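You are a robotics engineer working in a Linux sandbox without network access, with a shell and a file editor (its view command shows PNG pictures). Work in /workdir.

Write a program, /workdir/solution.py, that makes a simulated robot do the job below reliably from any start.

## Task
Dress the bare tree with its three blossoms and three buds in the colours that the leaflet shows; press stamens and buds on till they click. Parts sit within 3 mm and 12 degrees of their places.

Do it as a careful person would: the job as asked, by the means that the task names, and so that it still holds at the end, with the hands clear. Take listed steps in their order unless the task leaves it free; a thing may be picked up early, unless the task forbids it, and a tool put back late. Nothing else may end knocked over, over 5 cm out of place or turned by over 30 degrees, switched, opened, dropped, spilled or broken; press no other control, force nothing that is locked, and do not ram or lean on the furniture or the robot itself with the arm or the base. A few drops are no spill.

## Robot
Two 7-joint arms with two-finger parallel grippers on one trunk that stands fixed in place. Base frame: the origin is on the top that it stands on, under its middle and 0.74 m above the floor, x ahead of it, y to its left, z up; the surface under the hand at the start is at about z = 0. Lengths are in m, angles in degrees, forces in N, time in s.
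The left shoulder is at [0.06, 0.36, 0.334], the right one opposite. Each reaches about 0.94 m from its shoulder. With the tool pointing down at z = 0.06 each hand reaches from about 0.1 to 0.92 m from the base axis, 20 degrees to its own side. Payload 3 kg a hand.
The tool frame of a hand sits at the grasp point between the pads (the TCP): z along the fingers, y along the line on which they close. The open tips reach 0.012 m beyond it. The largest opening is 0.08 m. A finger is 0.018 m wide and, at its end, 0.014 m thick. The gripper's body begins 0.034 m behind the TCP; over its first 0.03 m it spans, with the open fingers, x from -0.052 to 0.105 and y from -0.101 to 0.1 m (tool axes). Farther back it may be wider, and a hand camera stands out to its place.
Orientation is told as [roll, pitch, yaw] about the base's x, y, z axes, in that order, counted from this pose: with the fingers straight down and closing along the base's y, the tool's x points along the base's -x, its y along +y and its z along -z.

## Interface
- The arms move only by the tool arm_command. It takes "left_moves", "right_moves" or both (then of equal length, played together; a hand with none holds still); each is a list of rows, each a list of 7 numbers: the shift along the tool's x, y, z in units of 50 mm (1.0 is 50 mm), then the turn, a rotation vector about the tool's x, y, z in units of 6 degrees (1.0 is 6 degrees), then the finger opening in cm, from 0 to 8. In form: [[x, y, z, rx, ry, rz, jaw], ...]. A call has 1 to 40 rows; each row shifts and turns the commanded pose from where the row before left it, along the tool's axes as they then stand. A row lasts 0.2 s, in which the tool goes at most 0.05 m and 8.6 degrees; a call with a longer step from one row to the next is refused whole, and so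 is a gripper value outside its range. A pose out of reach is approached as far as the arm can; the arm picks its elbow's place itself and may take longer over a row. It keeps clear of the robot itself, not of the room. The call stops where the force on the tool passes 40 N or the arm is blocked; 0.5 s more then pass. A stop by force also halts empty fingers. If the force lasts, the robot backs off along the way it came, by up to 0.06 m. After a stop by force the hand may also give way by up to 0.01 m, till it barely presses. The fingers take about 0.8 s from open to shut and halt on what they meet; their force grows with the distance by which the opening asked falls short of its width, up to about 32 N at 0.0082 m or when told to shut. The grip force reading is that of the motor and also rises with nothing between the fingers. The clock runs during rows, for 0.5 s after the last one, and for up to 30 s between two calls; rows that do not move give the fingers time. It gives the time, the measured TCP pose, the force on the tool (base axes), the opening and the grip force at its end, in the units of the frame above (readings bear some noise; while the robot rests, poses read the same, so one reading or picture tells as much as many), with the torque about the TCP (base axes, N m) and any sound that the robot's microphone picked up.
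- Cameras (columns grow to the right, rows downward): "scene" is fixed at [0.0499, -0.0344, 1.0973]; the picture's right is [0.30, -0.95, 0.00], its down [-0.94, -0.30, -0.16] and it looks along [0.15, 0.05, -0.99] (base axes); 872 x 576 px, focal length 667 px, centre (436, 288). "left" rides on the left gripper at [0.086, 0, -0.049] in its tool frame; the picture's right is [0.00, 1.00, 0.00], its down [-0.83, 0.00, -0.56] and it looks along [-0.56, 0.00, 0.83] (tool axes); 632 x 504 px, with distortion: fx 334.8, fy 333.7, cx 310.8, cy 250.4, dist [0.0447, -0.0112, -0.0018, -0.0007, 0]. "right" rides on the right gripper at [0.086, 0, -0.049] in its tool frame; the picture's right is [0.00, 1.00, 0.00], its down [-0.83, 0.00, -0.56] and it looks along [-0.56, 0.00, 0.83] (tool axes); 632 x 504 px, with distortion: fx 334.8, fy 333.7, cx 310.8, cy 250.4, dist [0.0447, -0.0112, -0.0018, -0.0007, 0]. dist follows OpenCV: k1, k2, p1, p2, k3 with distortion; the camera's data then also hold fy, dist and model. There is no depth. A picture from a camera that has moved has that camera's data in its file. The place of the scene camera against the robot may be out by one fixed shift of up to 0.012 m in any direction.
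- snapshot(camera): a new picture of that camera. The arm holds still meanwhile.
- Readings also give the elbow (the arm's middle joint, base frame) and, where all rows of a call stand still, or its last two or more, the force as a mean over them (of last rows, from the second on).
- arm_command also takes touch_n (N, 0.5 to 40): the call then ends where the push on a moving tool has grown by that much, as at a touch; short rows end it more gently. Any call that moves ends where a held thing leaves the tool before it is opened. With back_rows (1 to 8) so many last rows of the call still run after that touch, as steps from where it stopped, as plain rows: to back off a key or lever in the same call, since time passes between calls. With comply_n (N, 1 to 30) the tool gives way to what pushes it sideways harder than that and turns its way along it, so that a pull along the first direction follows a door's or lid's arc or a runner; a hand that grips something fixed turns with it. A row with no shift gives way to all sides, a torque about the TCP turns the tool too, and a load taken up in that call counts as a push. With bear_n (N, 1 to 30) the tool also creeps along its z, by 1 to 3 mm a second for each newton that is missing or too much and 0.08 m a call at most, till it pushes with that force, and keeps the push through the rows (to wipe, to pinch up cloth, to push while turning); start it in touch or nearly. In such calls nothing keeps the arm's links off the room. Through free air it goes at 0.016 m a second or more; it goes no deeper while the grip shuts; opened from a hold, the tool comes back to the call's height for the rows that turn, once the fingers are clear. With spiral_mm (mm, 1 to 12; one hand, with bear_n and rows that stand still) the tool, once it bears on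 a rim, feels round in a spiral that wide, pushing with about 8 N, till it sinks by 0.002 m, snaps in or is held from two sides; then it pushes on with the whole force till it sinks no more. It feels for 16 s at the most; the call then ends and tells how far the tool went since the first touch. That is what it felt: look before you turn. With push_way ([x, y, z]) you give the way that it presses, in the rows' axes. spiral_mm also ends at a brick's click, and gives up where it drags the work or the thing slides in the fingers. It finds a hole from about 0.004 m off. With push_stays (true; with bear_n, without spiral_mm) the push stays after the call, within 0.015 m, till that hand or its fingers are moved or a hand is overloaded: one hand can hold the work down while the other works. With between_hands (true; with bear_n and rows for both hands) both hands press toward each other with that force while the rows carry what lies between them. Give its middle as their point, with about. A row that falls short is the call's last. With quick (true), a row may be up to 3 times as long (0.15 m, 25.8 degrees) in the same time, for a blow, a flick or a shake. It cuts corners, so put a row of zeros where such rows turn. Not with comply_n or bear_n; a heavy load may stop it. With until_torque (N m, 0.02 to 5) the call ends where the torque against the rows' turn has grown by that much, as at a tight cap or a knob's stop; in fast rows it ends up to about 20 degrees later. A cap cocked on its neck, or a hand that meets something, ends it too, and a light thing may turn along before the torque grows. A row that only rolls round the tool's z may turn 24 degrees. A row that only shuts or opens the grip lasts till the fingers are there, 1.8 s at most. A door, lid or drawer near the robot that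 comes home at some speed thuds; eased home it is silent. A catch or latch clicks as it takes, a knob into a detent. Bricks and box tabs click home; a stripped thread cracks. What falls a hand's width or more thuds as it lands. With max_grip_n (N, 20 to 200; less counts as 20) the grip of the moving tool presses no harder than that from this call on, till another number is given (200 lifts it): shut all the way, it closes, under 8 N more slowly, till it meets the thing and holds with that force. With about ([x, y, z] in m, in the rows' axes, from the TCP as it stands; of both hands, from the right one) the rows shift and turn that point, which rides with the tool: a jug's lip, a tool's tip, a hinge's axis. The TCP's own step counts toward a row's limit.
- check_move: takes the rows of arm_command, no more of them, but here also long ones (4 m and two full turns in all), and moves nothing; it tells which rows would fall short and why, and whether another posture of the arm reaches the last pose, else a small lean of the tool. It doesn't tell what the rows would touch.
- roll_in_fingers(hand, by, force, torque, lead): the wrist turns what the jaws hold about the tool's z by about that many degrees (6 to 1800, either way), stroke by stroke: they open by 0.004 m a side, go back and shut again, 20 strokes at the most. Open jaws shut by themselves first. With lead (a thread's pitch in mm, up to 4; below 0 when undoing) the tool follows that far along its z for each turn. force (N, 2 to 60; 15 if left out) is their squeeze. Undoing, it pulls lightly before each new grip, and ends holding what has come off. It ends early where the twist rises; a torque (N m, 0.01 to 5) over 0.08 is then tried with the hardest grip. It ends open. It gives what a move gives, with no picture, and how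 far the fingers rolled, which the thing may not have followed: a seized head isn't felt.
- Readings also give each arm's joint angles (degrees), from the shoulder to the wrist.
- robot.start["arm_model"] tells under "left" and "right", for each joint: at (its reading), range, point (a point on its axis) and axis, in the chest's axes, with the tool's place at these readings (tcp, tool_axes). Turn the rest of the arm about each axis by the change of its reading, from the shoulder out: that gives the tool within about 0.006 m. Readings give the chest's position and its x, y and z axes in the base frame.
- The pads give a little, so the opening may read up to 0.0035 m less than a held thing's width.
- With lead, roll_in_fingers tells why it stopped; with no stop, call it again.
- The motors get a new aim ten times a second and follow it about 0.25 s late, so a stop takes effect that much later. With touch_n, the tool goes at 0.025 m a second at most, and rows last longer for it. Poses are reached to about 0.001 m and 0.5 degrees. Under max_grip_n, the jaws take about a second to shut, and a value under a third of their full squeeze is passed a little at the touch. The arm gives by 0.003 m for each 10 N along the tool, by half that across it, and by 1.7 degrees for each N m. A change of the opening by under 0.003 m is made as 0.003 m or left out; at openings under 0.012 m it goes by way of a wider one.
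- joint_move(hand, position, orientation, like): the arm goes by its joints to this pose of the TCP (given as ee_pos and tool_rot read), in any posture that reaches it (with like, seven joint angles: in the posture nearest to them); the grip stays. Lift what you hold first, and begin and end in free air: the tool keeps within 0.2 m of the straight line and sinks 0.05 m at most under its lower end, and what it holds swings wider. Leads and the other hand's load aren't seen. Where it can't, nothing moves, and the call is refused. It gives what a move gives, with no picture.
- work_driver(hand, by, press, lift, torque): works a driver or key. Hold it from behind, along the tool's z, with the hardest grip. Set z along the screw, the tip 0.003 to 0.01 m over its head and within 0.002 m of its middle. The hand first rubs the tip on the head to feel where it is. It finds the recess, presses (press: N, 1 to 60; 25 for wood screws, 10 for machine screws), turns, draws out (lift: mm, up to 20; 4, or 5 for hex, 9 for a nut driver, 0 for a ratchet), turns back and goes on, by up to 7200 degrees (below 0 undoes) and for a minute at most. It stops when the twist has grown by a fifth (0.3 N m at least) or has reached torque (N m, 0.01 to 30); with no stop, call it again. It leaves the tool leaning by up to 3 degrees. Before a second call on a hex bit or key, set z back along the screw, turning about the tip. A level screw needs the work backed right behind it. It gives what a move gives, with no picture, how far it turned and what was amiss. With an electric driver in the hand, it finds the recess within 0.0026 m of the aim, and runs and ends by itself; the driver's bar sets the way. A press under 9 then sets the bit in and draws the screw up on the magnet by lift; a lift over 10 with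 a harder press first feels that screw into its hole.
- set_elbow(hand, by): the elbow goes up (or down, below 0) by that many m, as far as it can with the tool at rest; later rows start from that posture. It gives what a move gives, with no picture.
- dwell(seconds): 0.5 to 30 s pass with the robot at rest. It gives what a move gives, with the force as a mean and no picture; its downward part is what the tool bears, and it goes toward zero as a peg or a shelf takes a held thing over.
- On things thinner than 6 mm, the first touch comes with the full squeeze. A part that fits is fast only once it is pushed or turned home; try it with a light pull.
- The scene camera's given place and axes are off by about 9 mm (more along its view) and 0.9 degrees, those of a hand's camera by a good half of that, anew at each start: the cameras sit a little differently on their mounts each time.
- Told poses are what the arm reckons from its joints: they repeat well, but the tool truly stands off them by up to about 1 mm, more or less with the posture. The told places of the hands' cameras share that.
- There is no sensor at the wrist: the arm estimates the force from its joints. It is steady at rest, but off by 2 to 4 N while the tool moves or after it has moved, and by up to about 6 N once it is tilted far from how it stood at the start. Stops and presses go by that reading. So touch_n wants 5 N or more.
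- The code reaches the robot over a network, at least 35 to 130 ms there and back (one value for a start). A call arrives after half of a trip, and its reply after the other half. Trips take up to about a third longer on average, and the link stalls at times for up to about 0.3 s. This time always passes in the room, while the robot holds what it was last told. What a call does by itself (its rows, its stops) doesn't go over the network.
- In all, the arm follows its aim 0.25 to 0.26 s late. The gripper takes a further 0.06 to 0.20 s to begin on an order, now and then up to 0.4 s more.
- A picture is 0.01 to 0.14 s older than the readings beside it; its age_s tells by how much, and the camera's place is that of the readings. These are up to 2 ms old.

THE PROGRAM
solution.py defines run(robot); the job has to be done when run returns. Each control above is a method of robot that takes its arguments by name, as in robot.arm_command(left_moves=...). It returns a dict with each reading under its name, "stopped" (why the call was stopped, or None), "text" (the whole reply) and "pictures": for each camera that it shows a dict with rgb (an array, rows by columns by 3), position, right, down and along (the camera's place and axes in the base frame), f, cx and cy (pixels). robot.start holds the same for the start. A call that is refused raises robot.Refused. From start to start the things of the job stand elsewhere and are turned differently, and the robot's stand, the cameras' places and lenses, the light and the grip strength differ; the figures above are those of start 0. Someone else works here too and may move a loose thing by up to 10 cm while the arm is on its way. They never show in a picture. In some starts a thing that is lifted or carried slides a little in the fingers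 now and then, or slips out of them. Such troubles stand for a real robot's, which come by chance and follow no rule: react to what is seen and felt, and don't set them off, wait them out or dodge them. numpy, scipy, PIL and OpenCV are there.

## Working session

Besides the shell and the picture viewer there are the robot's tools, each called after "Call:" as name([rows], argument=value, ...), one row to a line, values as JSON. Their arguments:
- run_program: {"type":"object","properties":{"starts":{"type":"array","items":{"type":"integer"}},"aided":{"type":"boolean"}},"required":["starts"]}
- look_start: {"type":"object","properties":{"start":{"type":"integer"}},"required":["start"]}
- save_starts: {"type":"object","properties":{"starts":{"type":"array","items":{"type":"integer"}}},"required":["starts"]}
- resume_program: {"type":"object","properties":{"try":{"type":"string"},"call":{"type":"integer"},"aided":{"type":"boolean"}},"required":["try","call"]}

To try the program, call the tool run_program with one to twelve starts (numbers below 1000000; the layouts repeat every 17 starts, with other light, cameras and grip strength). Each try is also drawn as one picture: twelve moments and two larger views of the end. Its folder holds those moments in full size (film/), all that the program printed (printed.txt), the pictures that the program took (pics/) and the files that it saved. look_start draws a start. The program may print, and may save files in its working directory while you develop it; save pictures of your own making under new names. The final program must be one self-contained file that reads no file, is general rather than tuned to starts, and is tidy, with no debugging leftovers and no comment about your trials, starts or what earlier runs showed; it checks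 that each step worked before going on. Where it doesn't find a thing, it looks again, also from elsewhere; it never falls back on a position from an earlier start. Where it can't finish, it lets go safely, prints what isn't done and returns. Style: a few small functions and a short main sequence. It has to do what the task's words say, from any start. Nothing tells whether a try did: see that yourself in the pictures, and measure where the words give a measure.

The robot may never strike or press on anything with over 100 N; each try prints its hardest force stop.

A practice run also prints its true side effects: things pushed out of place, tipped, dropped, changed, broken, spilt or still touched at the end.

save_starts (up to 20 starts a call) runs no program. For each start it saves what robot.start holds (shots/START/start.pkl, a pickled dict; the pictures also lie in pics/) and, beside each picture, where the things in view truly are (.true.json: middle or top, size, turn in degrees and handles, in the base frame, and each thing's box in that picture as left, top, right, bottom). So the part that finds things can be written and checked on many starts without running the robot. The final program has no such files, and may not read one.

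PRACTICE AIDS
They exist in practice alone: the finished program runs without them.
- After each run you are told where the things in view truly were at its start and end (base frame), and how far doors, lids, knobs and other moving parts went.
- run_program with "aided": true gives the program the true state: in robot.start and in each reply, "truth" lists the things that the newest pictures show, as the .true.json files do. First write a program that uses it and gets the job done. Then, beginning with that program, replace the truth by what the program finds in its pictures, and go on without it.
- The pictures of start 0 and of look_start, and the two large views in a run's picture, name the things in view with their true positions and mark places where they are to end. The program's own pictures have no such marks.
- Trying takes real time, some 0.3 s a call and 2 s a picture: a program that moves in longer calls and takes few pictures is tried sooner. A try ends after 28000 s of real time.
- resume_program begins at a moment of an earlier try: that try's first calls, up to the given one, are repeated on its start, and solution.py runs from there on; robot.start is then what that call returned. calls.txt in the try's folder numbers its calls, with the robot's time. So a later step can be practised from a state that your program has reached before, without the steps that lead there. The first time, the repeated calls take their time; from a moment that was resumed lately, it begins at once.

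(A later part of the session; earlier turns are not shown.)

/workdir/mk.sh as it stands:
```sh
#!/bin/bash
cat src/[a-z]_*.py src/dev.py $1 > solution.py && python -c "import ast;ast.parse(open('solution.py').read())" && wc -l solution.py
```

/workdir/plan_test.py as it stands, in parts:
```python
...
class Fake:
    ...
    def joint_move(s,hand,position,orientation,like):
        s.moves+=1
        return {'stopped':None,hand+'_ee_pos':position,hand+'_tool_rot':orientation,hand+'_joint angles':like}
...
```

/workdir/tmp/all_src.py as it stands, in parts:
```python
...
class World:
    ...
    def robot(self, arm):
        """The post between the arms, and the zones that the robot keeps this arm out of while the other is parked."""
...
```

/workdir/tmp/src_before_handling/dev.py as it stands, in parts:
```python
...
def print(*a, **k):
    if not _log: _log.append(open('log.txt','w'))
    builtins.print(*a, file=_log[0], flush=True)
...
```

Call:
run_program(starts=[1], aided=true)

```text
start 1: the program crashed; ended at 544 s after 370 calls; force stops 0; side effects: tree stamen1 is still touched; picture: runs/016_start1/film.png
truly, at the start (base frame, m): large petal ring middle [0.311, 0.248, 0.018], turned 148.0 degrees; large petal ring middle [0.481, 0.21, 0.018], turned -18.0 degrees; small petal ring middle [0.479, 0.344, 0.017], turned -79.0 degrees; large petal ring middle [0.216, 0.285, 0.018], turned -40.0 degrees; small petal ring middle [0.293, 0.44, 0.008], turned 18.0 degrees; stamen middle [0.218, -0.08, 0.016], turned -179.0 degrees; flower bud middle [0.227, -0.181, 0.02], turned -2.0 degrees; stamen middle [0.439, 0.141, 0.016], turned -157.0 degrees; flower bud middle [0.206, -0.035, 0.02], turned 124.0 degrees; stamen middle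 [0.489, -0.004, 0.016], turned -158.0 degrees; flower bud middle [0.172, -0.285, 0.011], turned 31.0 degrees; blossom tree leaflet middle [0.63, 0.02, 0.133], turned -90.0 degrees; bare tree middle [0.322, 0.02, 0.087], turned -90.0 degrees; grey project board middle [0.35, 0.02, 0.005], turned -90.0 degrees
truly, at the end (base frame, m): large petal ring middle [0.298, 0.112, 0.122], turned 119.0 degrees; small petal ring middle [0.298, 0.113, 0.13], turned 50.0 degrees; large petal ring middle [0.283, 0.024, 0.136], turned -58.0 degrees; small petal ring middle [0.284, 0.025, 0.144], turned -118.0 degrees; large petal ring middle [0.29, -0.064, 0.116], turned -20.0 degrees; small petal ring middle [0.29, -0.064, 0.124], turned -92.0 degrees; stamen middle [0.356, -0.263, 0.016], turned 121.0 degrees; flower bud middle [0.227, -0.184, 0.019], turned -90.0 degrees; stamen middle [0.404, 0.255, 0.065], turned -112.0 degrees; flower bud middle [0.203, -0.036, 0.019], turned -160.0 degrees; stamen middle [0.445, -0.299, 0.016], turned 90.0 degrees; flower bud middle [0.172, -0.285, 0.011], turned 31.0 degrees; grey project board middle [0.35, 0.02, 0.005], turned -90.0 degrees; bare tree middle [0.322, 0.02, 0.087], turned -90.0 degrees; blossom tree leaflet middle [0.63, 0.02, 0.133], turned -90.0 degrees
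Traceback (most recent call last):
  File "solution.py", line 1559, in run
    park(world, arm)
    ~~~~^^^^^^^^^^^^
  File "solution.py", line 1009, in park
    travel(world, arm, arm.parking, arm.parked_joints[0])
    ~~~~~~^^^^^^^^^^^^^^^^^^^^^^^^^^^^^^^^^^^^^^^^^^^^^^^
  File "solution.py", line 988, in travel
    raise Trouble(f'the {arm.name} arm stopped on its way')
<run_path>.Trouble: the left arm stopped on its way
```

```bash
cd /workdir && cat tmp/pt1.txt; ls runs/016_start1; grep -v '^   \[' runs/016_start1/log.txt | head -150
```

```text
5 55s 158 la0[lr] l23 | la1[lr] l130 r39 | la2[lr] l136 l40 | sm0[lr] l130 r34 | sm1[lr] l85 | sm2[lr] l24 | st0[lr] r139 l37 | st1[lr] l179 r24 | st2[lr] r304 r150 r24 | bu3[lr] r397 l157 l42 | bu4[lr] l272 l42 | bu5[lr] r265 r144 l41
8 39s 137 la0[r] l127 r38 | la1[lr] l131 l30 | la2[lr] l24 | sm0[r] l133 r24 | sm1[lr] l175 l30 | sm2[lr] l24 | st0[r] r143 r24 | st1[lr] r159 l32 | st2[lr] r266 l156 l36 | bu3[lr] r285 r32 | bu4[lr] r144 r23 | bu5[lr] r152 r26
   left from [0.153 0.114 0.069] [  0 -14 130] [  69   -2    0  171   11   24 -172] hand 14 [0.   0.   0.07] link 30 [0.   0.   0.07]
   left to   [0.325 0.213 0.079] [   0  -14 -150] [  28   -1    1  166   30   24 -150] hand 30 [0.   0.   0.07] link 30 [0.   0.   0.07]
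10 55s 158 la0[lr] l25 | la1[lr] l35 | la2[lr] l128 TROUBLE the left arm finds no free way [0.32  0.21  0.018] r35 | sm0[lr] l186 r34 | sm1[lr] r83 | sm2[lr] l125 r39 | st0[lr] r336 r152 r29 | st1[lr] r365 r145 r30 | st2[lr] r330 r166 r22 | bu3[lr] r142 l42 | bu4[lr] r306 r168 r23 | bu5[lr] l405 r140 l40
14 50s 142 la0[r] r39 | la1[lr] l24 | la2[lr] l150 r40 | sm0[r] l127 r40 | sm1[lr] r42 | sm2[lr] l27 | st0[r] l261 r144 r23 | st1[lr] r136 l32 | st2[lr] r212 r25 | bu3[lr] l249 r30 | bu4[lr] r144 r24 | bu5[lr] r455 r139 r24
   right from [ 0.176 -0.114  0.098] [ 0 20 40] [ 62  -6   0 166  12  39  12] hand 24 [ 0.29 -0.11  0.09] link 30 [0.   0.   0.07]
   right to   [ 0.153 -0.118  0.074] [  0  26 120] [ 76   0  -1 167 -31  37 -16] hand 13 [-0.02  0.    0.5 ] link 30 [0.   0.   0.07]
16 41s 151 la0[lr] r34 | la1[lr] l28 | la2[lr] r129 TROUBLE the right arm finds no free way [ 0.159 -0.128  0.009] l133 r36 | sm0[lr] l129 r36 | sm1[lr] l128 l23 | sm2[lr] l35 | st0[lr] r145 r27 | st1[lr] r348 l165 l24 | st2[lr] r413 r152 r27 | bu3[lr] l288 r144 l36 | bu4[lr] r166 r23 | bu5[lr] r159 r24
D.pkl
calls.txt
film
film.png
log.txt
pics
printed.txt
solution.py
tree right [-0.0028 -0.0006  0.0023 -0.0104  0.0066 -0.0071] [0.3199 0.0198 0.0461] 0.10311764126465127 0.5899513776337115 [np.float64(0.55), np.float64(0.44), np.float64(0.35), np.float64(0.52), np.float64(0.43), np.float64(0.47)]
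tree left [ 0.0034 -0.0038 -0.004  -0.0075  0.0087  0.0063] [0.3196 0.0204 0.0453] 0.12297088231673317 0.61150512214342 [np.float64(0.44), np.float64(0.36), np.float64(0.48), np.float64(0.44), np.float64(0.35), np.float64(0.46)]
['red large ring', 'pink small ring', 'pink large ring', 'red small ring', 'white large ring', 'yellow stamen', 'white small ring', 'yellow stamen', 'yellow stamen', 'pink bud', 'pink bud', 'pink bud']
JOB pink large ring on peg 1 ['left', 'right']
measure large ring 0.1 1.0
GRIP pink large ring [0.3106 0.248  0.009 ] [0. 0. 1.] right regrips 0 cost 37
still there pink large ring [-0.1 -1.   0. ] 1.0
track [ 0.4 -0.7  1. ] [-0.05  0.12  0.02]
in fingers pink large ring was [-0.3  0.  18.6] is [-1.3  0.7 18.1] [0.9 0. ] 1.0
  off [-0.1  0.4  3.6]
  depth [-0.5  0.4 -1.5] [2.2 1.4 1.4]
  spiral t: 88.3
left_ee_pos: [0.3999, 0.4002, 0.6199]
left_tool_rot: [-0.1, -0.1, 0.0]
left_ft_force: [-0.3, 0.1, -0.7]
left_mean force: [-0.36, 0.12, -0.66]
left_ft_torque: [-0.14, -0.15, -0.03]
left_width: 0.0799
left_finger_force: 0.1
left_joint angles: [-6.4, -31.6, -0.3, 106.3, 0.0, 105.1, -6.6]
left_elbow: [-0.035, 0.3499, 0.646]
right_ee_pos: [0.2986, 0.1121, 0.1315]
right_tool_rot: [-0.1, 1.0, -17
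  slid [0.  0.  0.2] [-0.1  0.4 -0.4]
in fingers pink large ring was [-1.3  0.7 18.1] is [-2.1  0.2 18.4] [3.3 0.3] 0.87
RESULT pink large ring on peg 1 True
JOB red large ring on peg 2 ['left', 'right']
measure large ring 0.0 0.97
GRIP red large ring [0.4805 0.21   0.009 ] [0. 0. 1.] left regrips 0 cost 28
still there red large ring [0.4 0.2 0. ] 0.96
track [0.1 0.1 0.1] [-0.04  0.03 -0.03]
in fingers red large ring was [ 0.   0.  19.1] is [-1.2  0.1 18.6] [0.4 0.1] 1.0
  off [ 0.6 -0.   3.6]
  depth [ 0.1 -0.1 -5.7] [-0.3  0.   0.4]
  slid [ 0.2 -0.1  0.8] [-2.2 -1.2  1. ]
in fingers red large ring was [-1.2  0.1 18.6] is [-1.5 -0.2 19.2] [0.6 0.1] 0.89
RESULT red large ring on peg 2 True
JOB white large ring on peg 3 ['left', 'right']
measure large ring 0.1 0.98
GRIP white large ring [0.2157 0.2853 0.009 ] [0. 0. 1.] left regrips 1 cost 131
still there white large ring [ 0.2 -0.2  0. ] 1.0
measure large ring 0.1 0.94
GRIP white large ring [0.3194 0.2596 0.009 ] [0. 0. 1.] right regrips 0 cost 37
still there white large ring [1.1 0.6 0. ] 1.0
track [ 0.1 -0.3  0.7] [-0.06  0.1   0.01]
in fingers white large ring was [ 0.1  0.  18.6] is [-0.8  0.1 18.2] [-0.1 -0.1] 0.98
  off [0.8 0.6 4.5]
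  depth [ 0.7  0.5 -5.5] [-0.5  0.3  0.7]
  slid [0.9 0.4 0.2] [-0.7  0.6  0. ]
in fingers white large ring was [-0.8  0.1 18.2] is [-1.  -0.1 18.2] [-0.2 -0.1] 0.68
RESULT white large ring on peg 3 True
JOB white small ring on peg 1 ['left', 'right']
measure small ring 0.3 1.0
GRIP white small ring [0.0901 0.1413 0.    ] [0. 0. 1.] left regrips 1 cost 137
still there white small ring [ 0.5 -0.7  0. ] 1.0
measure small ring 0.3 0.9
GRIP white small ring [0.3198 0.2605 0.009 ] [0. 0. 1.] right regrips 0 cost 37
still there white small ring [0.8 0.4 0. ] 0.97
track [ 0.3 -0.3  0.8] [-0.24 -0.03 -0.02]
in fingers white small ring was [ 0.4  0.  17.9] is [-0.3  0.1 17.1] [ 0.7 -0.1] 1.0
  off [0.1 0.1 4.3]
  depth [-0.2  0.3 -5.3] [ 1.   0.9 -1.9]
  slid [ 0.   0.4 -0.1] [ 1.3  1.6 -0.2]
in fingers white small ring was [-0.3  0.1 17.1] is [-0.4  0.2 16.9] [ 0.9 -0.2] 1.0
RESULT white small ring on peg 1 True
JOB pink small ring on peg 2 ['left', 'right']
measure small ring 0.1 1.0
GRIP pink small ring [0.4787 0.3443 0.009 ] [0. 0. 1.] left regrips 0 cost 26
still there pink small ring [-0.2 -0.2  0. ] 1.0
track [-0.1  0.2  0.3] [ 0.01 -0.07  0.01]
in fingers pink small ring was [ 0.6  0.  18.3] is [-0.7  0.1 17.6] [ 0.2 -0.1] 1.0
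  off [0.4 0.1 4.2]
  depth [ 0.2 -0.5 -5.6] [-0.8 -3.6  0.8]
  slid [ 0.1 -0.6  1. ] [-0.4 -2.8  1.6]
in fingers pink small ring was [-0.7  0.1 17.6] is [-1.1  0.2 18.1] [ 0.7 -0.1] 0.98
RESULT pink small ring on peg 2 True
JOB red small ring on peg 3 ['left', 'right']
measure small ring 0.2 1.0
GRIP red small ring [0.2929 0.4403 0.    ] [0. 0. 1.] left regrips 1 cost 128
still there red small ring [-0.1  0.1  0. ] 1.0
measure small ring 0.1 1.0
GRIP red small ring [0.3608 0.4605 0.    ] [0. 0. 1.] left regrips 0 cost 23
still there red small ring [0.1 0.5 0. ] 1.0
track [0. 0. 0.] [0.06 0.12 0.02]
in fingers red small ring was [ 0.3  0.  18.1] is [-0.4  0.1 17.8] [ 0.1 -0.2] 0.92
  off [0.3 0.4 3.8]
  depth [ 0.  -0.2 -5.8] [-0.9 -0.6  0.9]
  slid [ 0.3 -0.5 -0.3] [-1.   0.6  1.1]
in fingers red small ring was [-0.4  0.1 17.8] is [-0.8  0.1 17.9] [ 0.5 -0.3] 0.93
RESULT red small ring on peg 3 True
JOB yellow stamen on peg 1 ['left', 'right']
measure stamen 0.0 0.91
measure bud 0.2 0.93
measure stamen 0.3 0.86
measure stamen 0.0 0.91
GRIP yellow stamen [ 0.2279 -0.0774  0.0153] [-0.974  -0.1164  0.1942] right regrips 2 cost 567
TROUBLE the right arm finds no free way; trying again
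GRIP yellow stamen [ 0.2279 -0.0774  0.0153] [-0.974  -0.1164  0.1942] left regrips 2 cost 567
still there yellow stamen [ 0.1 -0.1  0.7] 0.84
measure stamen 0.1 0.9
GRIP yellow stamen [0.4457 0.1483 0.0157] [-0.8168 -0.576   0.0324] left regrips 2 cost 268
still there yellow stamen [0.7 0.3 1.2] 0.87
GRIP yellow stamen [0.4964 0.0037 0.0159] [-0.8223 -0.5679  0.0373] right regrips 2 cost 344
still there yellow stamen [ 0.1  0.2 -0.5] 0.89
GRIP yellow stamen [ 0.3565 -0.2157  0.0158] [-0.4997  0.8657  0.0277] right regrips 2 cost 257
still there yellow stamen [ 0.2 -0.2  0.9] 0.9
measure stamen 0.3 0.95
GRIP yellow stamen [0.3913 0.2743 0.0151] [ 0.502  -0.8648  0.0074] left regrips 1 cost 152
still there yellow stamen [-0.9  1.8 -0.2] 0.84
TROUBLE the left arm stopped on its way; trying again
TROUBLE the left arm stopped on its way; trying again
TROUBLE the left arm stopped on its way; trying again
TROUBLE the left arm stopped on its way; trying again
RESULT yellow stamen on peg 1 False
JOB yellow stamen on peg 2 ['left', 'right']
TROUBLE the left arm stopped on its way; trying again
TROUBLE the left arm stopped on its way; trying again
TROUBLE the left arm stopped on its way; trying again
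TROUBLE the left arm stopped on its way; trying again
TROUBLE the left arm stopped on its way; trying again
TROUBLE the left arm stopped on its way; trying again
TROUBLE the left arm stopped on its way; trying again
TROUBLE the left arm stopped on its way; trying again
TROUBLE the left arm stopped on its way; trying again
TROUBLE the left arm stopped on its way; trying again
RESULT yellow stamen on peg 2 False
JOB yellow stamen on peg 3 ['left', 'right']
TROUBLE the left arm stopped on its way; trying again
TROUBLE the left arm stopped on its way; trying again
TROUBLE the left arm stopped on its way; trying again
TROUBLE the left arm stopped on its way; trying again
TROUBLE the left arm stopped on its way; trying again
TROUBLE the left arm stopped on its way; trying again
TROUBLE the left arm stopped on its way; trying again
TROUBLE the left arm stopped on its way; trying again
TROUBLE the left arm stopped on its way; trying again
TROUBLE the left arm stopped on its way; trying again
RESULT yellow stamen on peg 3 False
JOB pink bud on peg 4 ['left', 'right']
TROUBLE the left arm stopped on its way; trying again
TROUBLE the left arm stopped on its way; trying again
TROUBLE the left arm stopped on its way; trying again
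TROUBLE the left arm stopped on its way; trying again
TROUBLE the left arm stopped on its way; trying again
TROUBLE the left arm stopped on its way; trying again
TROUBLE the left arm stopped on its way; trying again
TROUBLE the left arm stopped on its way; trying again
TROUBLE the left arm stopped on its way; trying again
TROUBLE the left arm stopped on its way; trying again
RESULT pink bud on peg 4 False
```

```bash
cd /workdir && awk '/JOB yellow stamen on peg 1/{f=1} f' runs/016_start1/log.txt | head -120 | cut -c1-230
```

```text
JOB yellow stamen on peg 1 ['left', 'right']
   [230] t=327.1 joint left [0.3996, 0.4001, 0.62] [0.0, 0.0, -0.1] F[0.2, -1.0, -0.6] w=0.0496 err 0.4 dq 0.5 J [-6, -32, 0, 106, 0, 105, -7]  
   [231] t=329.9 joint right [0.2255, -0.0628, 0.1798] [0.1, 5.2, 19.9] F[0.6, -0.1, -0.1] w=0.0496 err 0.2 dq 2.2 J [58, -18, 2, 163, 6, 39, 35]  
   [232] t=331.0 joint right [0.2173, -0.0783, 0.1101] [0.0, 5.0, 19.9] F[-1.0, 0.4, -0.1] w=0.0496 err 0.5 dq 2.1 J [59, -7, 2, 168, 9, 23, 33]  
   [234] t=334.4 joint right [0.206, -0.0528, 0.1801] [-0.2, 20.0, 160.1] F[0.1, 1.0, -2.3] w=0.0496 err 0.4 dq 0.6 J [69, -19, 2, 165, -32, 39, -64]  
   [235] t=335.6 joint right [0.1973, -0.07, 0.1069] [-0.1, 20.1, 159.8] F[-1.5, 2.0, 0.8] w=0.0496 err 0.5 dq 3.9 J [62, -6, 4, 167, -49, 26, -48]  
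measure stamen 0.0 0.91
measure bud 0.2 0.93
   [237] t=337.4 joint right [0.2157, -0.0143, 0.1876] [0.1, 20.3, 159.9] F[-0.4, 3.5, -0.3] w=0.0496 err 0.8 dq 2.5 J [67, -13, 5, 158, -31, 40, -64]  
   [238] t=340.3 joint right [0.3995, -0.3999, 0.6203] [0.1, 0.1, -0.1] F[-0.4, 2.2, -1.1] w=0.0496 err 0.6 dq 0.4 J [-6, -31, 0, 106, 0, 105, -6]  
   [239] t=342.7 joint left [0.4546, 0.156, 0.107] [0.0, 19.9, 40.1] F[-0.3, 1.1, 1.2] w=0.0496 err 0.6 dq 0.7 J [19, 12, 4, 141, 27, 40, 41]  
   [241] t=345.2 joint left [0.4234, 0.2197, 0.0656] [-0.1, 65.0, 100.2] F[-0.3, 0.8, 1.9] w=0.0496 err 0.3 dq 0.4 J [-8, 21, 6, 151, 95, 62, 8]  
measure stamen 0.3 0.86
   [243] t=348.9 joint left [0.3999, 0.4, 0.6198] [-0.1, 0.0, 0.1] F[-0.2, 0.2, 0.4] w=0.0496 err 0.2 dq 0.2 J [-6, -32, 0, 106, 0, 105, -6]  
   [244] t=351.2 joint right [0.4864, -0.0024, 0.1096] [0.0, 5.1, 39.8] F[-1.3, 0.0, -1.6] w=0.0496 err 0.8 dq 0.8 J [39, 23, 1, 122, 0, 40, 0]  
   [246] t=352.6 joint right [0.4993, -0.0981, 0.1495] [0.1, 4.9, 39.8] F[-0.3, 1.6, 0.2] w=0.0496 err 0.7 dq 1.5 J [33, 12, -2, 132, 0, 41, -8]  
   [247] t=355.3 joint right [0.4891, -0.0029, 0.1103] [0.2, 5.0, 140.1] F[-0.8, 0.4, -1.4] w=0.0496 err 0.4 dq 2.2 J [40, 22, 0, 126, -9, 32, -92]  
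measure stamen 0.0 0.91
GRIP yellow stamen [ 0.2279 -0.0774  0.0153] [-0.974  -0.1164  0.1942] right regrips 2 cost 567
   [249] t=360.0 arm_c right [0.4891, -0.0032, 0.1101] [0.2, 4.9, 140.0] F[-0.6, 0.4, -1.1] w=0.0337   
TROUBLE the right arm finds no free way; trying again
GRIP yellow stamen [ 0.2279 -0.0774  0.0153] [-0.974  -0.1164  0.1942] left regrips 2 cost 567
   [250] t=364.7 arm_c left [0.3999, 0.4, 0.6197] [-0.2, 0.0, 0.1] F[0.3, 0.3, 0.0] w=0.0337   
   [251] t=367.5 joint right [0.3995, -0.4001, 0.6202] [0.2, -0.2, -0.2] F[0.6, -1.4, -0.3] w=0.0337 err 0.5 dq 0.5 J [-6, -32, 0, 106, 0, 105, -6]  
   [252] t=370.8 joint left [0.2508, -0.1509, 0.1362] [-8.1, 26.0, 147.0] F[1.5, -0.3, 2.2] w=0.0337 err 0.6 dq 2.6 J [78, 16, -7, 133, -54, 25, -91]  
   [253] t=372.2 joint left [0.2056, -0.0754, 0.0779] [-7.8, 26.2, 146.7] F[-0.8, -0.2, 2.1] w=0.0337 err 0.6 dq 1.1 J [82, 16, -11, 144, -77, 20, -66]  
still there yellow stamen [ 0.1 -0.1  0.7] 0.84
   [255] t=374.9 arm_c left [0.2178, -0.0789, 0.028] [-7.9, 26.1, 146.6] F[-1.6, -0.3, 0.3] w=0.0337   
   [256] t=376.1 arm_c left [0.2178, -0.0788, 0.0283] [-7.9, 26.1, 146.6] F[-1.5, 0.5, 0.2] w=0.0129   
   [257] t=377.7 arm_c left [0.2066, -0.0753, 0.0771] [-7.9, 26.1, 146.7] F[0.0, -0.8, -0.5] w=0.0126   
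   [258] t=380.3 joint left [0.2609, -0.1328, 0.1618] [-7.8, 26.2, 146.8] F[0.1, 0.2, -1.2] w=0.0126 err 0.4 dq 1.0 J [75, 10, -6, 137, -54, 26, -94]  
   [259] t=383.6 joint left [0.366, -0.23, 0.0774] [0.2, -28.0, 119.8] F[0.7, 0.9, -0.3] w=0.0126 err 0.1 dq 3.2 J [60, 59, 4, 62, -2, 87, -177]  
   [260] t=386.0 arm_c left [0.3601, -0.2191, 0.0353] [0.2, -28.0, 119.9] F[-1.9, -1.8, -0.5] w=0.0126   
   [261] t=387.7 arm_c left [0.3603, -0.2195, 0.0304] [0.2, -28.0, 119.9] F[-2.4, -0.7, 0.1] w=0.0126  stopped in row 5 (left hand): the force on the tool changed by as much as was asked; the c 
   [262] t=388.7 arm_c left [0.3603, -0.2195, 0.0303] [0.2, -28.0, 119.9] F[-2.5, -0.6, -0.3] w=0.0269   
   [263] t=390.3 arm_c left [0.3652, -0.2303, 0.0776] [-0.3, -27.8, 120.2] F[-0.5, 0.0, -2.2] w=0.0269   
   [264] t=395.3 joint left [0.4001, 0.4003, 0.6202] [0.2, -0.1, 0.1] F[-0.4, -0.7, -0.4] w=0.0269 err 0.4 dq 0.6 J [-6, -32, 0, 106, 0, 105, -6]  
   [265] t=397.8 joint right [0.3969, -0.2826, 0.0669] [-0.2, 65.0, -60.5] F[2.2, 1.0, 2.0] w=0.0337 err 0.6 dq 1.3 J [-14, 27, 5, 138, 45, 74, 14]  
   [267] t=399.7 joint right [0.3743, -0.2288, 0.1092] [0.2, 20.2, -40.0] F[-0.7, -0.5, -0.7] w=0.0337 err 0.2 dq 4.7 J [13, -1, 5, 158, 29, 37, 32]  
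measure stamen 0.1 0.9
GRIP yellow stamen [0.4457 0.1483 0.0157] [-0.8168 -0.576   0.0324] left regrips 2 cost 268
   [269] t=404.9 arm_c left [0.4004, 0.4002, 0.62] [0.2, -0.1, 0.0] F[-0.1, -1.4, -0.4] w=0.0269   
   [270] t=407.5 joint right [0.3995, -0.4004, 0.6205] [0.1, -0.2, 0.1] F[-0.9, -0.2, 0.7] w=0.0337 err 0.8 dq 0.4 J [-6, -32, 0, 106, 0, 105, -7]  
   [271] t=411.4 joint left [0.4372, 0.1425, 0.0742] [0.0, -14.0, -144.8] F[-0.8, 0.9, 1.4] w=0.0269 err 0.6 dq 1.9 J [21, 15, 7, 144, 22, 30, -137]  
still there yellow stamen [0.7 0.3 1.2] 0.87
   [273] t=414.1 arm_c left [0.4322, 0.1391, 0.0236] [-0.1, -14.1, -144.7] F[-1.1, 0.0, -0.9] w=0.0269   
   [274] t=415.3 arm_c left [0.4323, 0.1392, 0.0237] [0.0, -14.1, -144.7] F[-0.7, 0.0, -0.7] w=0.0126   
   [275] t=417.1 arm_c left [0.4372, 0.1423, 0.0732] [-0.1, -14.1, -144.7] F[-0.8, -0.9, -1.5] w=0.0126   
   [276] t=420.3 joint left [0.3971, 0.2659, 0.0748] [0.2, -13.8, -60.3] F[-0.7, -1.1, -0.1] w=0.0126 err 0.4 dq 3.4 J [16, 6, 9, 161, 77, 7, -112]  
   [277] t=422.6 arm_c left [0.4, 0.2604, 0.0312] [0.3, -13.8, -60.2] F[-0.4, 0.4, 1.8] w=0.0126   
   [278] t=424.2 arm_c left [0.3998, 0.26, 0.0237] [0.3, -13.9, -60.2] F[-0.5, 1.0, 1.5] w=0.0126   
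   [279] t=425.5 arm_c left [0.3999, 0.2601, 0.0235] [0.2, -13.9, -60.2] F[-0.5, 1.0, 1.6] w=0.0269   
   [280] t=427.1 arm_c left [0.3973, 0.2657, 0.0748] [0.2, -13.8, -60.2] F[0.3, 0.7, -0.8] w=0.0269   
GRIP yellow stamen [0.4964 0.0037 0.0159] [-0.8223 -0.5679  0.0373] right regrips 2 cost 344
   [281] t=431.4 arm_c right [0.4004, -0.3999, 0.6199] [0.2, -0.1, 0.2] F[-0.5, -0.2, 1.3] w=0.0279   
   [282] t=434.7 joint left [0.3992, 0.3998, 0.62] [0.2, 0.0, 0.3] F[0.2, 1.0, -2.0] w=0.0269 err 0.8 dq 0.4 J [-7, -32, 0, 106, 0, 105, -6]  
   [283] t=437.4 joint right [0.4834, -0.0047, 0.0724] [0.0, -0.3, 34.5] F[-0.6, -0.6, -1.0] w=0.0279 err 0.7 dq 0.9 J [39, 26, 1, 126, -1, 27, 6]  
still there yellow stamen [ 0.1  0.2 -0.5] 0.89
   [285] t=440.3 arm_c right [0.4839, -0.0049, 0.0224] [0.1, -0.3, 34.5] F[2.5, -2.1, -0.2] w=0.0279   
   [286] t=441.3 arm_c right [0.4839, -0.0049, 0.0224] [0.1, -0.3, 34.5] F[2.5, -2.1, -0.1] w=0.0133   
   [287] t=442.9 arm_c right [0.483, -0.005, 0.0721] [0.2, 0.2, 34.5] F[-1.4, 0.5, 0.0] w=0.0133   
   [288] t=444.8 joint right [0.4835, -0.0049, 0.1201] [0.2, 0.2, 34.5] F[1.8, 2.0, 0.1] w=0.0133 err 0.5 dq 1.7 J [38, 20, 2, 127, -1, 34, 6]  
   [289] t=446.5 joint right [0.4395, -0.3001, 0.0739] [-0.1, 0.0, -0.1] F[-0.2, -0.5, -1.5] w=0.0133 err 0.7 dq 1.2 J [10, 8, -1, 158, 0, 14, 9]  
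   [290] t=448.9 arm_c right [0.4401, -0.2993, 0.0296] [-0.1, 0.1, 0.0] F[0.1, 0.2, 0.6] w=0.0133   
   [291] t=450.5 arm_c right [0.4405, -0.2992, 0.0225] [-0.1, 0.1, 0.0] F[-1.6, -0.1, -1.1] w=0.0133   
   [292] t=451.5 arm_c right [0.4405, -0.2992, 0.0225] [-0.1, 0.1, 0.0] F[-1.7, -0.3, -1.1] w=0.0272   
   [293] t=453.1 arm_c right [0.4405, -0.2994, 0.0737] [-0.1, 0.1, 0.0] F[0.6, 0.1, -0.4] w=0.0272   
GRIP yellow stamen [ 0.3565 -0.2157  0.0158] [-0.4997  0.8657  0.0277] right regrips 2 cost 257
   [294] t=459.8 arm_c right [0.4405, -0.2993, 0.0735] [-0.1, 0.1, 0.0] F[0.7, 0.1, -0.3] w=0.0272   
   [295] t=463.0 joint right [0.3481, -0.2015, 0.0724] [-0.2, 0.0, 120.0] F[-1.5, 0.7, -1.1] w=0.0272 err 0.5 dq 8.1 J [21, 3, 8, 168, -3, 9, -89]  
still there yellow stamen [ 0.2 -0.2  0.9] 0.9
   [297] t=465.7 arm_c right [0.3486, -0.202, 0.0226] [-0.1, 0.0, 120.0] F[-0.7, -1.2, 0.2] w=0.0272   
   [298] t=466.7 arm_c right [0.3486, -0.202, 0.0226] [-0.1, 0.0, 120.0] F[-0.7, -1.1, 0.3] w=0.0133   
   [299] t=468.3 arm_c right [0.348, -0.2021, 0.0723] [-0.1, 0.0, 120.0] F[0.0, -1.9, -0.9] w=0.0133   
   [300] t=472.0 joint right [0.36, -0.2595, 0.0742] [0.0, -0.1, 30.0] F[-0.2, 0.3, 0.5] w=0.0133 err 0.1 dq 0.8 J [19, 1, -1, 170, 0, 8, -12]  
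   [301] t=474.4 arm_c right [0.3604, -0.2592, 0.0301] [0.0, -0.1, 30.1] F[-1.7, -0.5, 0.3] w=0.0133   
   [302] t=476.0 arm_c right [0.3606, -0.2595, 0.0231] [0.0, -0.1, 30.1] F[-1.7, 0.8, -0.8] w=0.0133   
   [303] t=477.0 arm_c right [0.3606, -0.2595, 0.023] [0.0, -0.1, 30.1] F[-1.8, 0.7, -0.6] w=0.0272   
   [304] t=478.6 arm_c right [0.3598, -0.2595, 0.0737] [0.0, -0.1, 30.1] F[-2.2, 3.7, -0.4] w=0.0272   
   [305] t=481.8 joint right [0.3999, -0.4002, 0.6205] [0.1, -0.2, 0.2] F[0.5, 1.2, -1.0] w=0.0272 err 0.5 dq 0.9 J [-6, -32, -1, 106, 0, 105, -7]  
   [306] t=484.4 joint left [0.4372, 0.3338, 0.0629] [0.5, 65.0, 60.5] F[0.4, 0.0, 2.5] w=0.0269 err 0.7 dq 0.8 J [-20, 32, 5, 128, 38, 78, 16]  
   [308] t=486.5 joint left [0.4087, 0.2842, 0.1056] [0.0, 19.7, 60.1] F[-1.1, 0.3, -1.9] w=0.0269 err 0.4 dq 2.0 J [5, 1, 3, 157, 34, 34, 38]  
measure stamen 0.3 0.95
GRIP yellow stamen [0.3913 0.2743 0.0151] [ 0.502  -0.8648  0.0074] left regrips 1 cost 152
   [310] t=487.7 arm_c left [0.4087, 0.2843, 0.1054] [0.1, 19.8, 60.1] F[-1.0, 0.3, -1.9] w=0.0269   
   [311] t=494.0 joint left [0.4068, 0.2507, 0.0741] [-0.1, -27.9, 130.2] F[-0.4, 1.1, -1.6] w=0.0269 err 0.8 dq 1.9 J [22, 13, 0, 145, -17, 48, -194]  
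still there yellow stamen [-0.9  1.8 -0.2] 0.84
   [313] t=496.7 arm_c left [0.3992, 0.2612, 0.0248] [-0.1, -27.9, 130.3] F[-0.6, -0.6, 1.5] w=0.0269   
   [314] t=497.7 arm_c left [0.3991, 0.2612, 0.0248] [-0.1, -27.9, 130.3] F[-0.6, -0.7, 1.4] w=0.0133   
   [315] t=499.3 arm_c left [0.4065, 0.2517, 0.0734] [-0.1, -27.9, 130.3] F[-1.5, -1.9, -2.9] w=0.0133   
   [316] REFUSED joint_move it found no way there; nothing moved {'hand': 'left', 'position': [0.419, 0.271, 0.073], 'orientation': [0.0, 52.0, 30.0], 'like': [-1.501, 25.579, 3.518, 130.075, 24.533, 72.931, 14.365]}
TROUBLE the left arm stopped on its way; trying again
   [317] REFUSED joint_move it found no way there; nothing moved {'hand': 'left', 'position': [0.411, 0.279, 0.073], 'orientation': [0.0, 52.0, 60.0], 'like': [-9.886, 19.642, 5.447, 141.834, 44.917, 62.653, 18.328]}
TROUBLE the left arm stopped on its way; trying again
   [318] REFUSED joint_move it found no way there; nothing moved {'hand': 'left', 'position': [0.4, 0.282, 0.073], 'orientation': [0.0, 52.0, 90.0], 'like': [-11.152, 13.059, 5.037, 154.121, 73.757, 53.407, 16.167]}
TROUBLE the left arm stopped on its way; trying again
   [319] REFUSED joint_move it found no way there; nothing moved {'hand': 'left', 'position': [0.411, 0.281, 0.073], 'orientation': [0.0, 52.0, -60.0], 'like': [29.241, 24.007, -3.681, 133.082, -26.762, 71.153, -14.623]}
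TROUBLE the left arm stopped on its way; trying again
RESULT yellow stamen on peg 1 False
JOB yellow stamen on peg 2 ['left', 'right']
   [320] REFUSED joint_move it found no way there; nothing moved {'hand': 'left', 'position': [0.419, 0.271, 0.073], 'orientation': [0.0, 52.0, 30.0], 'like': [-1.501, 25.579, 3.518, 130.075, 24.533, 72.931, 14.365]}
TROUBLE the left arm stopped on its way; trying again
   [321] REFUSED joint_move it found no way there; nothing moved {'hand': 'left', 'position': [0.36, 0.282, 0.073], 'orientation': [0.0, 52.0, 90.0], 'like': [-10.27, 9.597, 3.598, 160.278, 75.47, 53.285, 12.694]}
TROUBLE the left arm stopped on its way; trying again
   [322] REFUSED joint_move it found no way there; nothing moved {'hand': 'left', 'position': [0.411, 0.279, 0.073], 'orientation': [0.0, 52.0, 60.0], 'like': [-9.886, 19.642, 5.447, 141.834, 44.917, 62.653, 18.328]}
TROUBLE the left arm stopped on its way; trying again
   [323] REFUSED joint_move it found no way there; nothing moved {'hand': 'left', 'position': [0.411, 0.321, 0.073], 'orientation': [0.0, 52.0, -60.0], 'like': [24.8, 22.354, -4.052, 136.311, -30.919, 68.769, -15.487]}
TROUBLE the left arm stopped on its way; trying again
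   [324] REFUSED joint_move it found no way there; nothing moved {'hand': 'left', 'position': [0.44, 0.322, 0.073], 'orientation': [0.0, 52.0, 90.0], 'like': [-18.542, 17.226, 6.498, 146.691, 65.523, 55.338, 19.846]}
TROUBLE the left arm stopped on its way; trying again
   [325] REFUSED joint_move it found no way there; nothing moved {'hand': 'left', 'position': [0.382, 0.3, 0.073], 'orientation': [0.0, 52.0, 0.0], 'like': [6.511, 24.195, 0.769, 132.106, 5.638, 75.523, 3.27]}
TROUBLE the left arm stopped on its way; trying again
   [326] REFUSED joint_move it found no way there; nothing moved {'hand': 'left', 'position': [0.44, 0.318, 0.073], 'orientation': [0.0, 52.0, -90.0], 'like': [30.192, 19.574, -6.363, 142.261, -53.879, 59.442, -20.436]}
TROUBLE the left arm stopped on its way; trying again
   [327] REFUSED joint_move it found no way there; nothing moved {'hand': 'left', 'position': [0.339, 0.271, 0.073], 'orientation': [0.0, 52.0, 30.0], 'like': [0.012, 17.455, 3.011, 145.224, 27.068, 66.626, 10.95]}
TROUBLE the left arm stopped on its way; trying again
   [328] REFUSED joint_move it found no way there; nothing moved {'hand': 'left', 'position': [0.389, 0.359, 0.073], 'orientation': [0.0, 52.0, 120.0], 'like': [-21.292, 8.589, 2.915, 162.087, 94.095, 50.283, 11.813]}
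TROUBLE the left arm stopped on its way; trying again
   [329] REFUSED joint_move it found no way there; nothing moved {'hand': 'left', 'position': [0.339, 0.289, 0.073], 'orientation': [0.0, 52.0, -30.0], 'like': [20.479, 19.873, -1.028, 140.294, -8.495, 71.515, -4.089]}
TROUBLE the left arm stopped on its way; trying again
```

View /workdir/runs/016_start1/film.png

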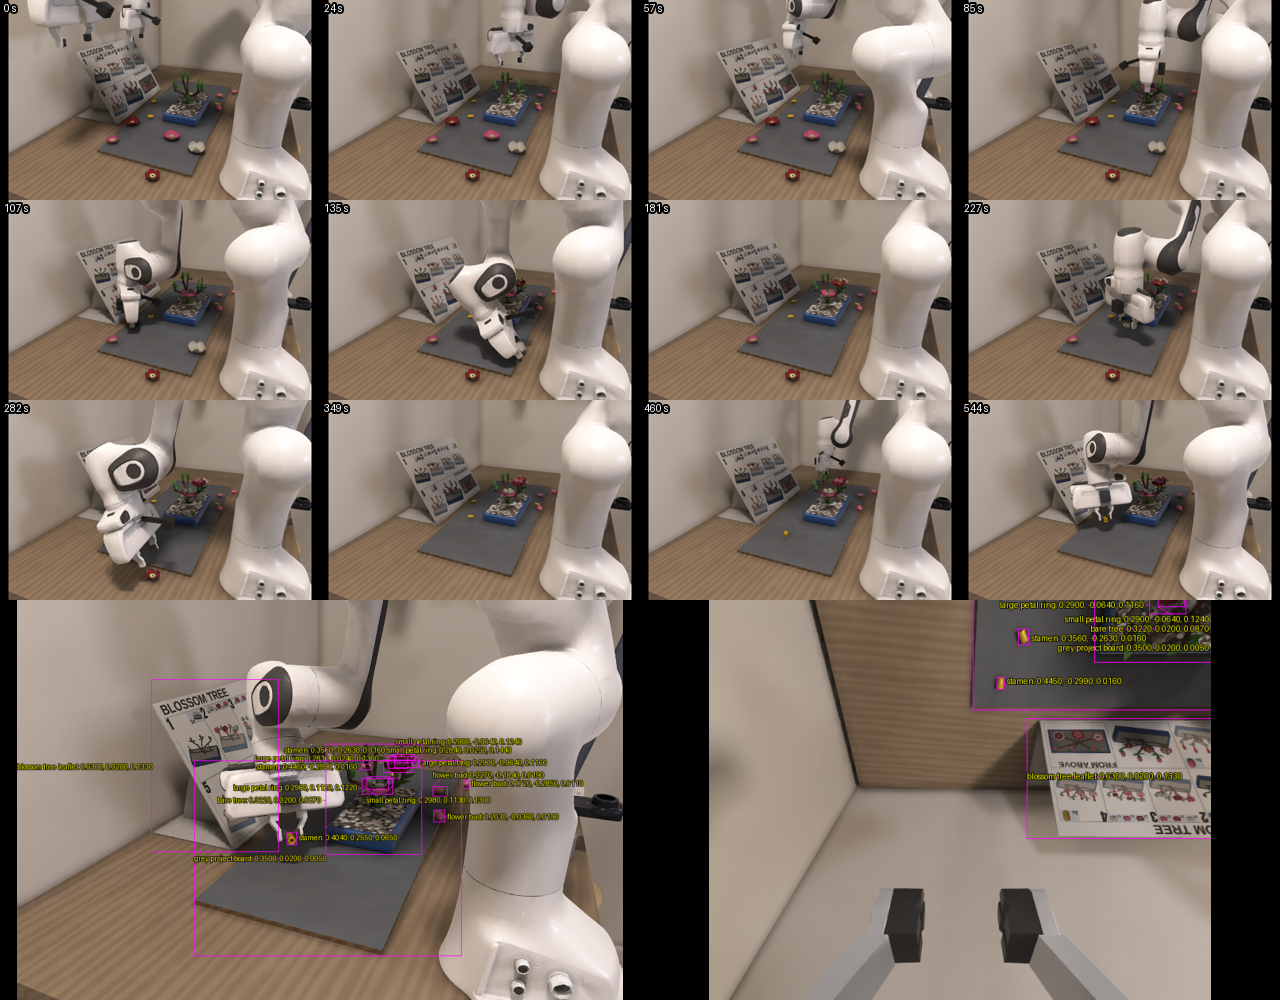

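```bash
cd /workdir && sed -n '312,320p' runs/016_start1/calls.txt | cut -c1-250; tail -3 runs/016_start1/log.txt | cut -c1-250; cat > exp8.py <<'E'
def run(robot):
    import os
    print('can read', os.path.exists('/workdir/main.py'), os.getcwd())
    s = robot.start
    print({k: v for k, v in s.items() if k.startswith('left_')})
    p = np.array(s['left_ee_pos']); r = s['left_tool_rot']; J = s['left_joint angles']
    def jm(p, r, like):
        try:
            o = robot.joint_move(hand='left', position=list(map(float, p)), orientation=list(map(float, r)), like=list(map(float, like)))
            print('ok', o['left_ee_pos'], o['left_tool_rot'], o['left_joint angles'], o['text'][-200:]); return True
        except robot.Refused as e:
            print('refused', p, r, e); return False
    jm([0.419, 0.271, 0.073], [0.0, 52.0, 30.0], [-1.501, 25.579, 3.518, 130.075, 24.533, 72.931, 14.365]) or jm(p + [0, 0, 0.05], r, J)
    jm([0.419, 0.271, 0.073], [0.0, 52.0, 30.0], [-1.501, 25.579, 3.518, 130.075, 24.533, 72.931, 14.365])
E
bash mk.sh exp8.py
```

```text
312 494.1 s snapshot
313 496.7 s arm_command
314 497.7 s arm_command
315 499.3 s arm_command
TROUBLE the left arm stopped on its way; trying again
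RESULT pink bud on peg 6 False
   [370] REFUSED joint_move it found no way there; nothing moved {'hand': 'left', 'position': [0.4, 0.4, 0.62], 'orientation': [0.0, 0.0, 0.0], 'like': [-6.659, -31.421, 0.007, 106.222, -0.001, 105.197, -6.683]}
1501 solution.py
```

Call:
resume_program(try="016_start1", call=315, aided=true)

```text
start 1: the program ran to its end; ended at 507 s after 3 calls; force stops 0; side effects: tree stamen1 is still touched; picture: runs/017_start1/film.png
truly, at the start (base frame, m): large petal ring middle [0.311, 0.248, 0.018], turned 148.0 degrees; large petal ring middle [0.481, 0.21, 0.018], turned -18.0 degrees; small petal ring middle [0.479, 0.344, 0.017], turned -79.0 degrees; large petal ring middle [0.216, 0.285, 0.018], turned -40.0 degrees; small petal ring middle [0.293, 0.44, 0.008], turned 18.0 degrees; stamen middle [0.218, -0.08, 0.016], turned -179.0 degrees; flower bud middle [0.227, -0.181, 0.02], turned -2.0 degrees; stamen middle [0.439, 0.141, 0.016], turned -157.0 degrees; flower bud middle [0.206, -0.035, 0.02], turned 124.0 degrees; stamen middle [0.489, -0.004, 0.016], turned -158.0 degrees; flower bud middle [0.172, -0.285, 0.011], turned 31.0 degrees; blossom tree leaflet middle [0.63, 0.02, 0.133], turned -90.0 degrees; bare tree middle [0.322, 0.02, 0.087], turned -90.0 degrees; grey project board middle [0.35, 0.02, 0.005], turned -90.0 degrees
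truly, at the end (base frame, m): large petal ring middle [0.298, 0.112, 0.122], turned 119.0 degrees; small petal ring middle [0.298, 0.113, 0.13], turned 50.0 degrees; large petal ring middle [0.283, 0.024, 0.136], turned -58.0 degrees; small petal ring middle [0.284, 0.025, 0.144], turned -118.0 degrees; large petal ring middle [0.29, -0.064, 0.116], turned -20.0 degrees; small petal ring middle [0.29, -0.064, 0.124], turned -92.0 degrees; stamen middle [0.356, -0.263, 0.016], turned 121.0 degrees; flower bud middle [0.227, -0.184, 0.019], turned -90.0 degrees; stamen middle [0.413, 0.268, 0.068], turned 35.0 degrees; flower bud middle [0.203, -0.036, 0.019], turned -160.0 degrees; stamen middle [0.445, -0.299, 0.016], turned 90.0 degrees; flower bud middle [0.172, -0.285, 0.011], turned 31.0 degrees; grey project board middle [0.35, 0.02, 0.005], turned -90.0 degrees; bare tree middle [0.322, 0.02, 0.087], turned -90.0 degrees; blossom tree leaflet middle [0.63, 0.02, 0.133], turned -90.0 degrees
```

```bash
cd /workdir && cat runs/017_start1/log.txt | cut -c1-900; grep -h 'joint' runs/016_start1/log.txt | awk '{print}' | python -c "
import sys,re
import numpy as np
prev={}
for l in sys.stdin:
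    m=re.search(r'\[(\d+)\] t=([\d.]+) joint (\w+) \[(.*?)\].*J \[(.*?)\]',l)
    if not m: continue
    J=np.array(eval(m[5])); h=m[3]
    if h in prev and abs(J-prev[h]).max()>150: print(m[1],h,prev[h],J)
    prev[h]=J
"
```

```text
can read True /workdir/runs/017_start1
{'left_ee_pos': [0.4062, 0.2518, 0.0734], 'left_tool_rot': [-0.1, -27.9, 130.3], 'left_ft_force': [-1.5, -1.9, -2.9], 'left_ft_torque': [0.26, -0.04, -0.24], 'left_width': 0.0133, 'left_finger_force': 26.9, 'left_joint angles': [21.2, 13.2, 0.6, 145.1, -17.5, 48.1, -193.2], 'left_elbow': [0.202, 0.304, 0.623]}
refused [0.419, 0.271, 0.073] [0.0, 52.0, 30.0] it found no way there; nothing moved
ok [0.4062, 0.2517, 0.124] [-0.1, -27.9, 130.3] [20.8, 5.1, 1.5, 145.7, -15.4, 55.4, -195.6] nt angles: [-5.8, -31.4, -0.6, 106.2, -0.2, 105.1, -6.6]
right_elbow: [-0.0341, -0.351, 0.6471]
chest position: [-0.0001, 0.0001, 0.334]
chest axes: [[1.0, 0.0, 0.0], [0.0, 1.0, 0.0], [0.0, 0.0, 1.0]]
ok [0.4189, 0.2712, 0.0731] [0.0, 52.0, 30.1] [-1.3, 25.6, 3.3, 130.1, 24.7, 72.9, 14.3] nt angles: [-5.8, -31.4, -0.6, 106.2, -0.2, 105.1, -6.6]
right_elbow: [-0.0341, -0.351, 0.6471]
chest position: [-0.0001, 0.0001, 0.334]
chest axes: [[1.0, 0.0, 0.0], [0.0, 1.0, 0.0], [0.0, 0.0, 1.0]]
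264 left [  60   59    4   62   -2   87 -177] [ -6 -32   0 106   0 105  -6]
311 left [  5   1   3 157  34  34  38] [  22   13    0  145  -17   48 -194]
```

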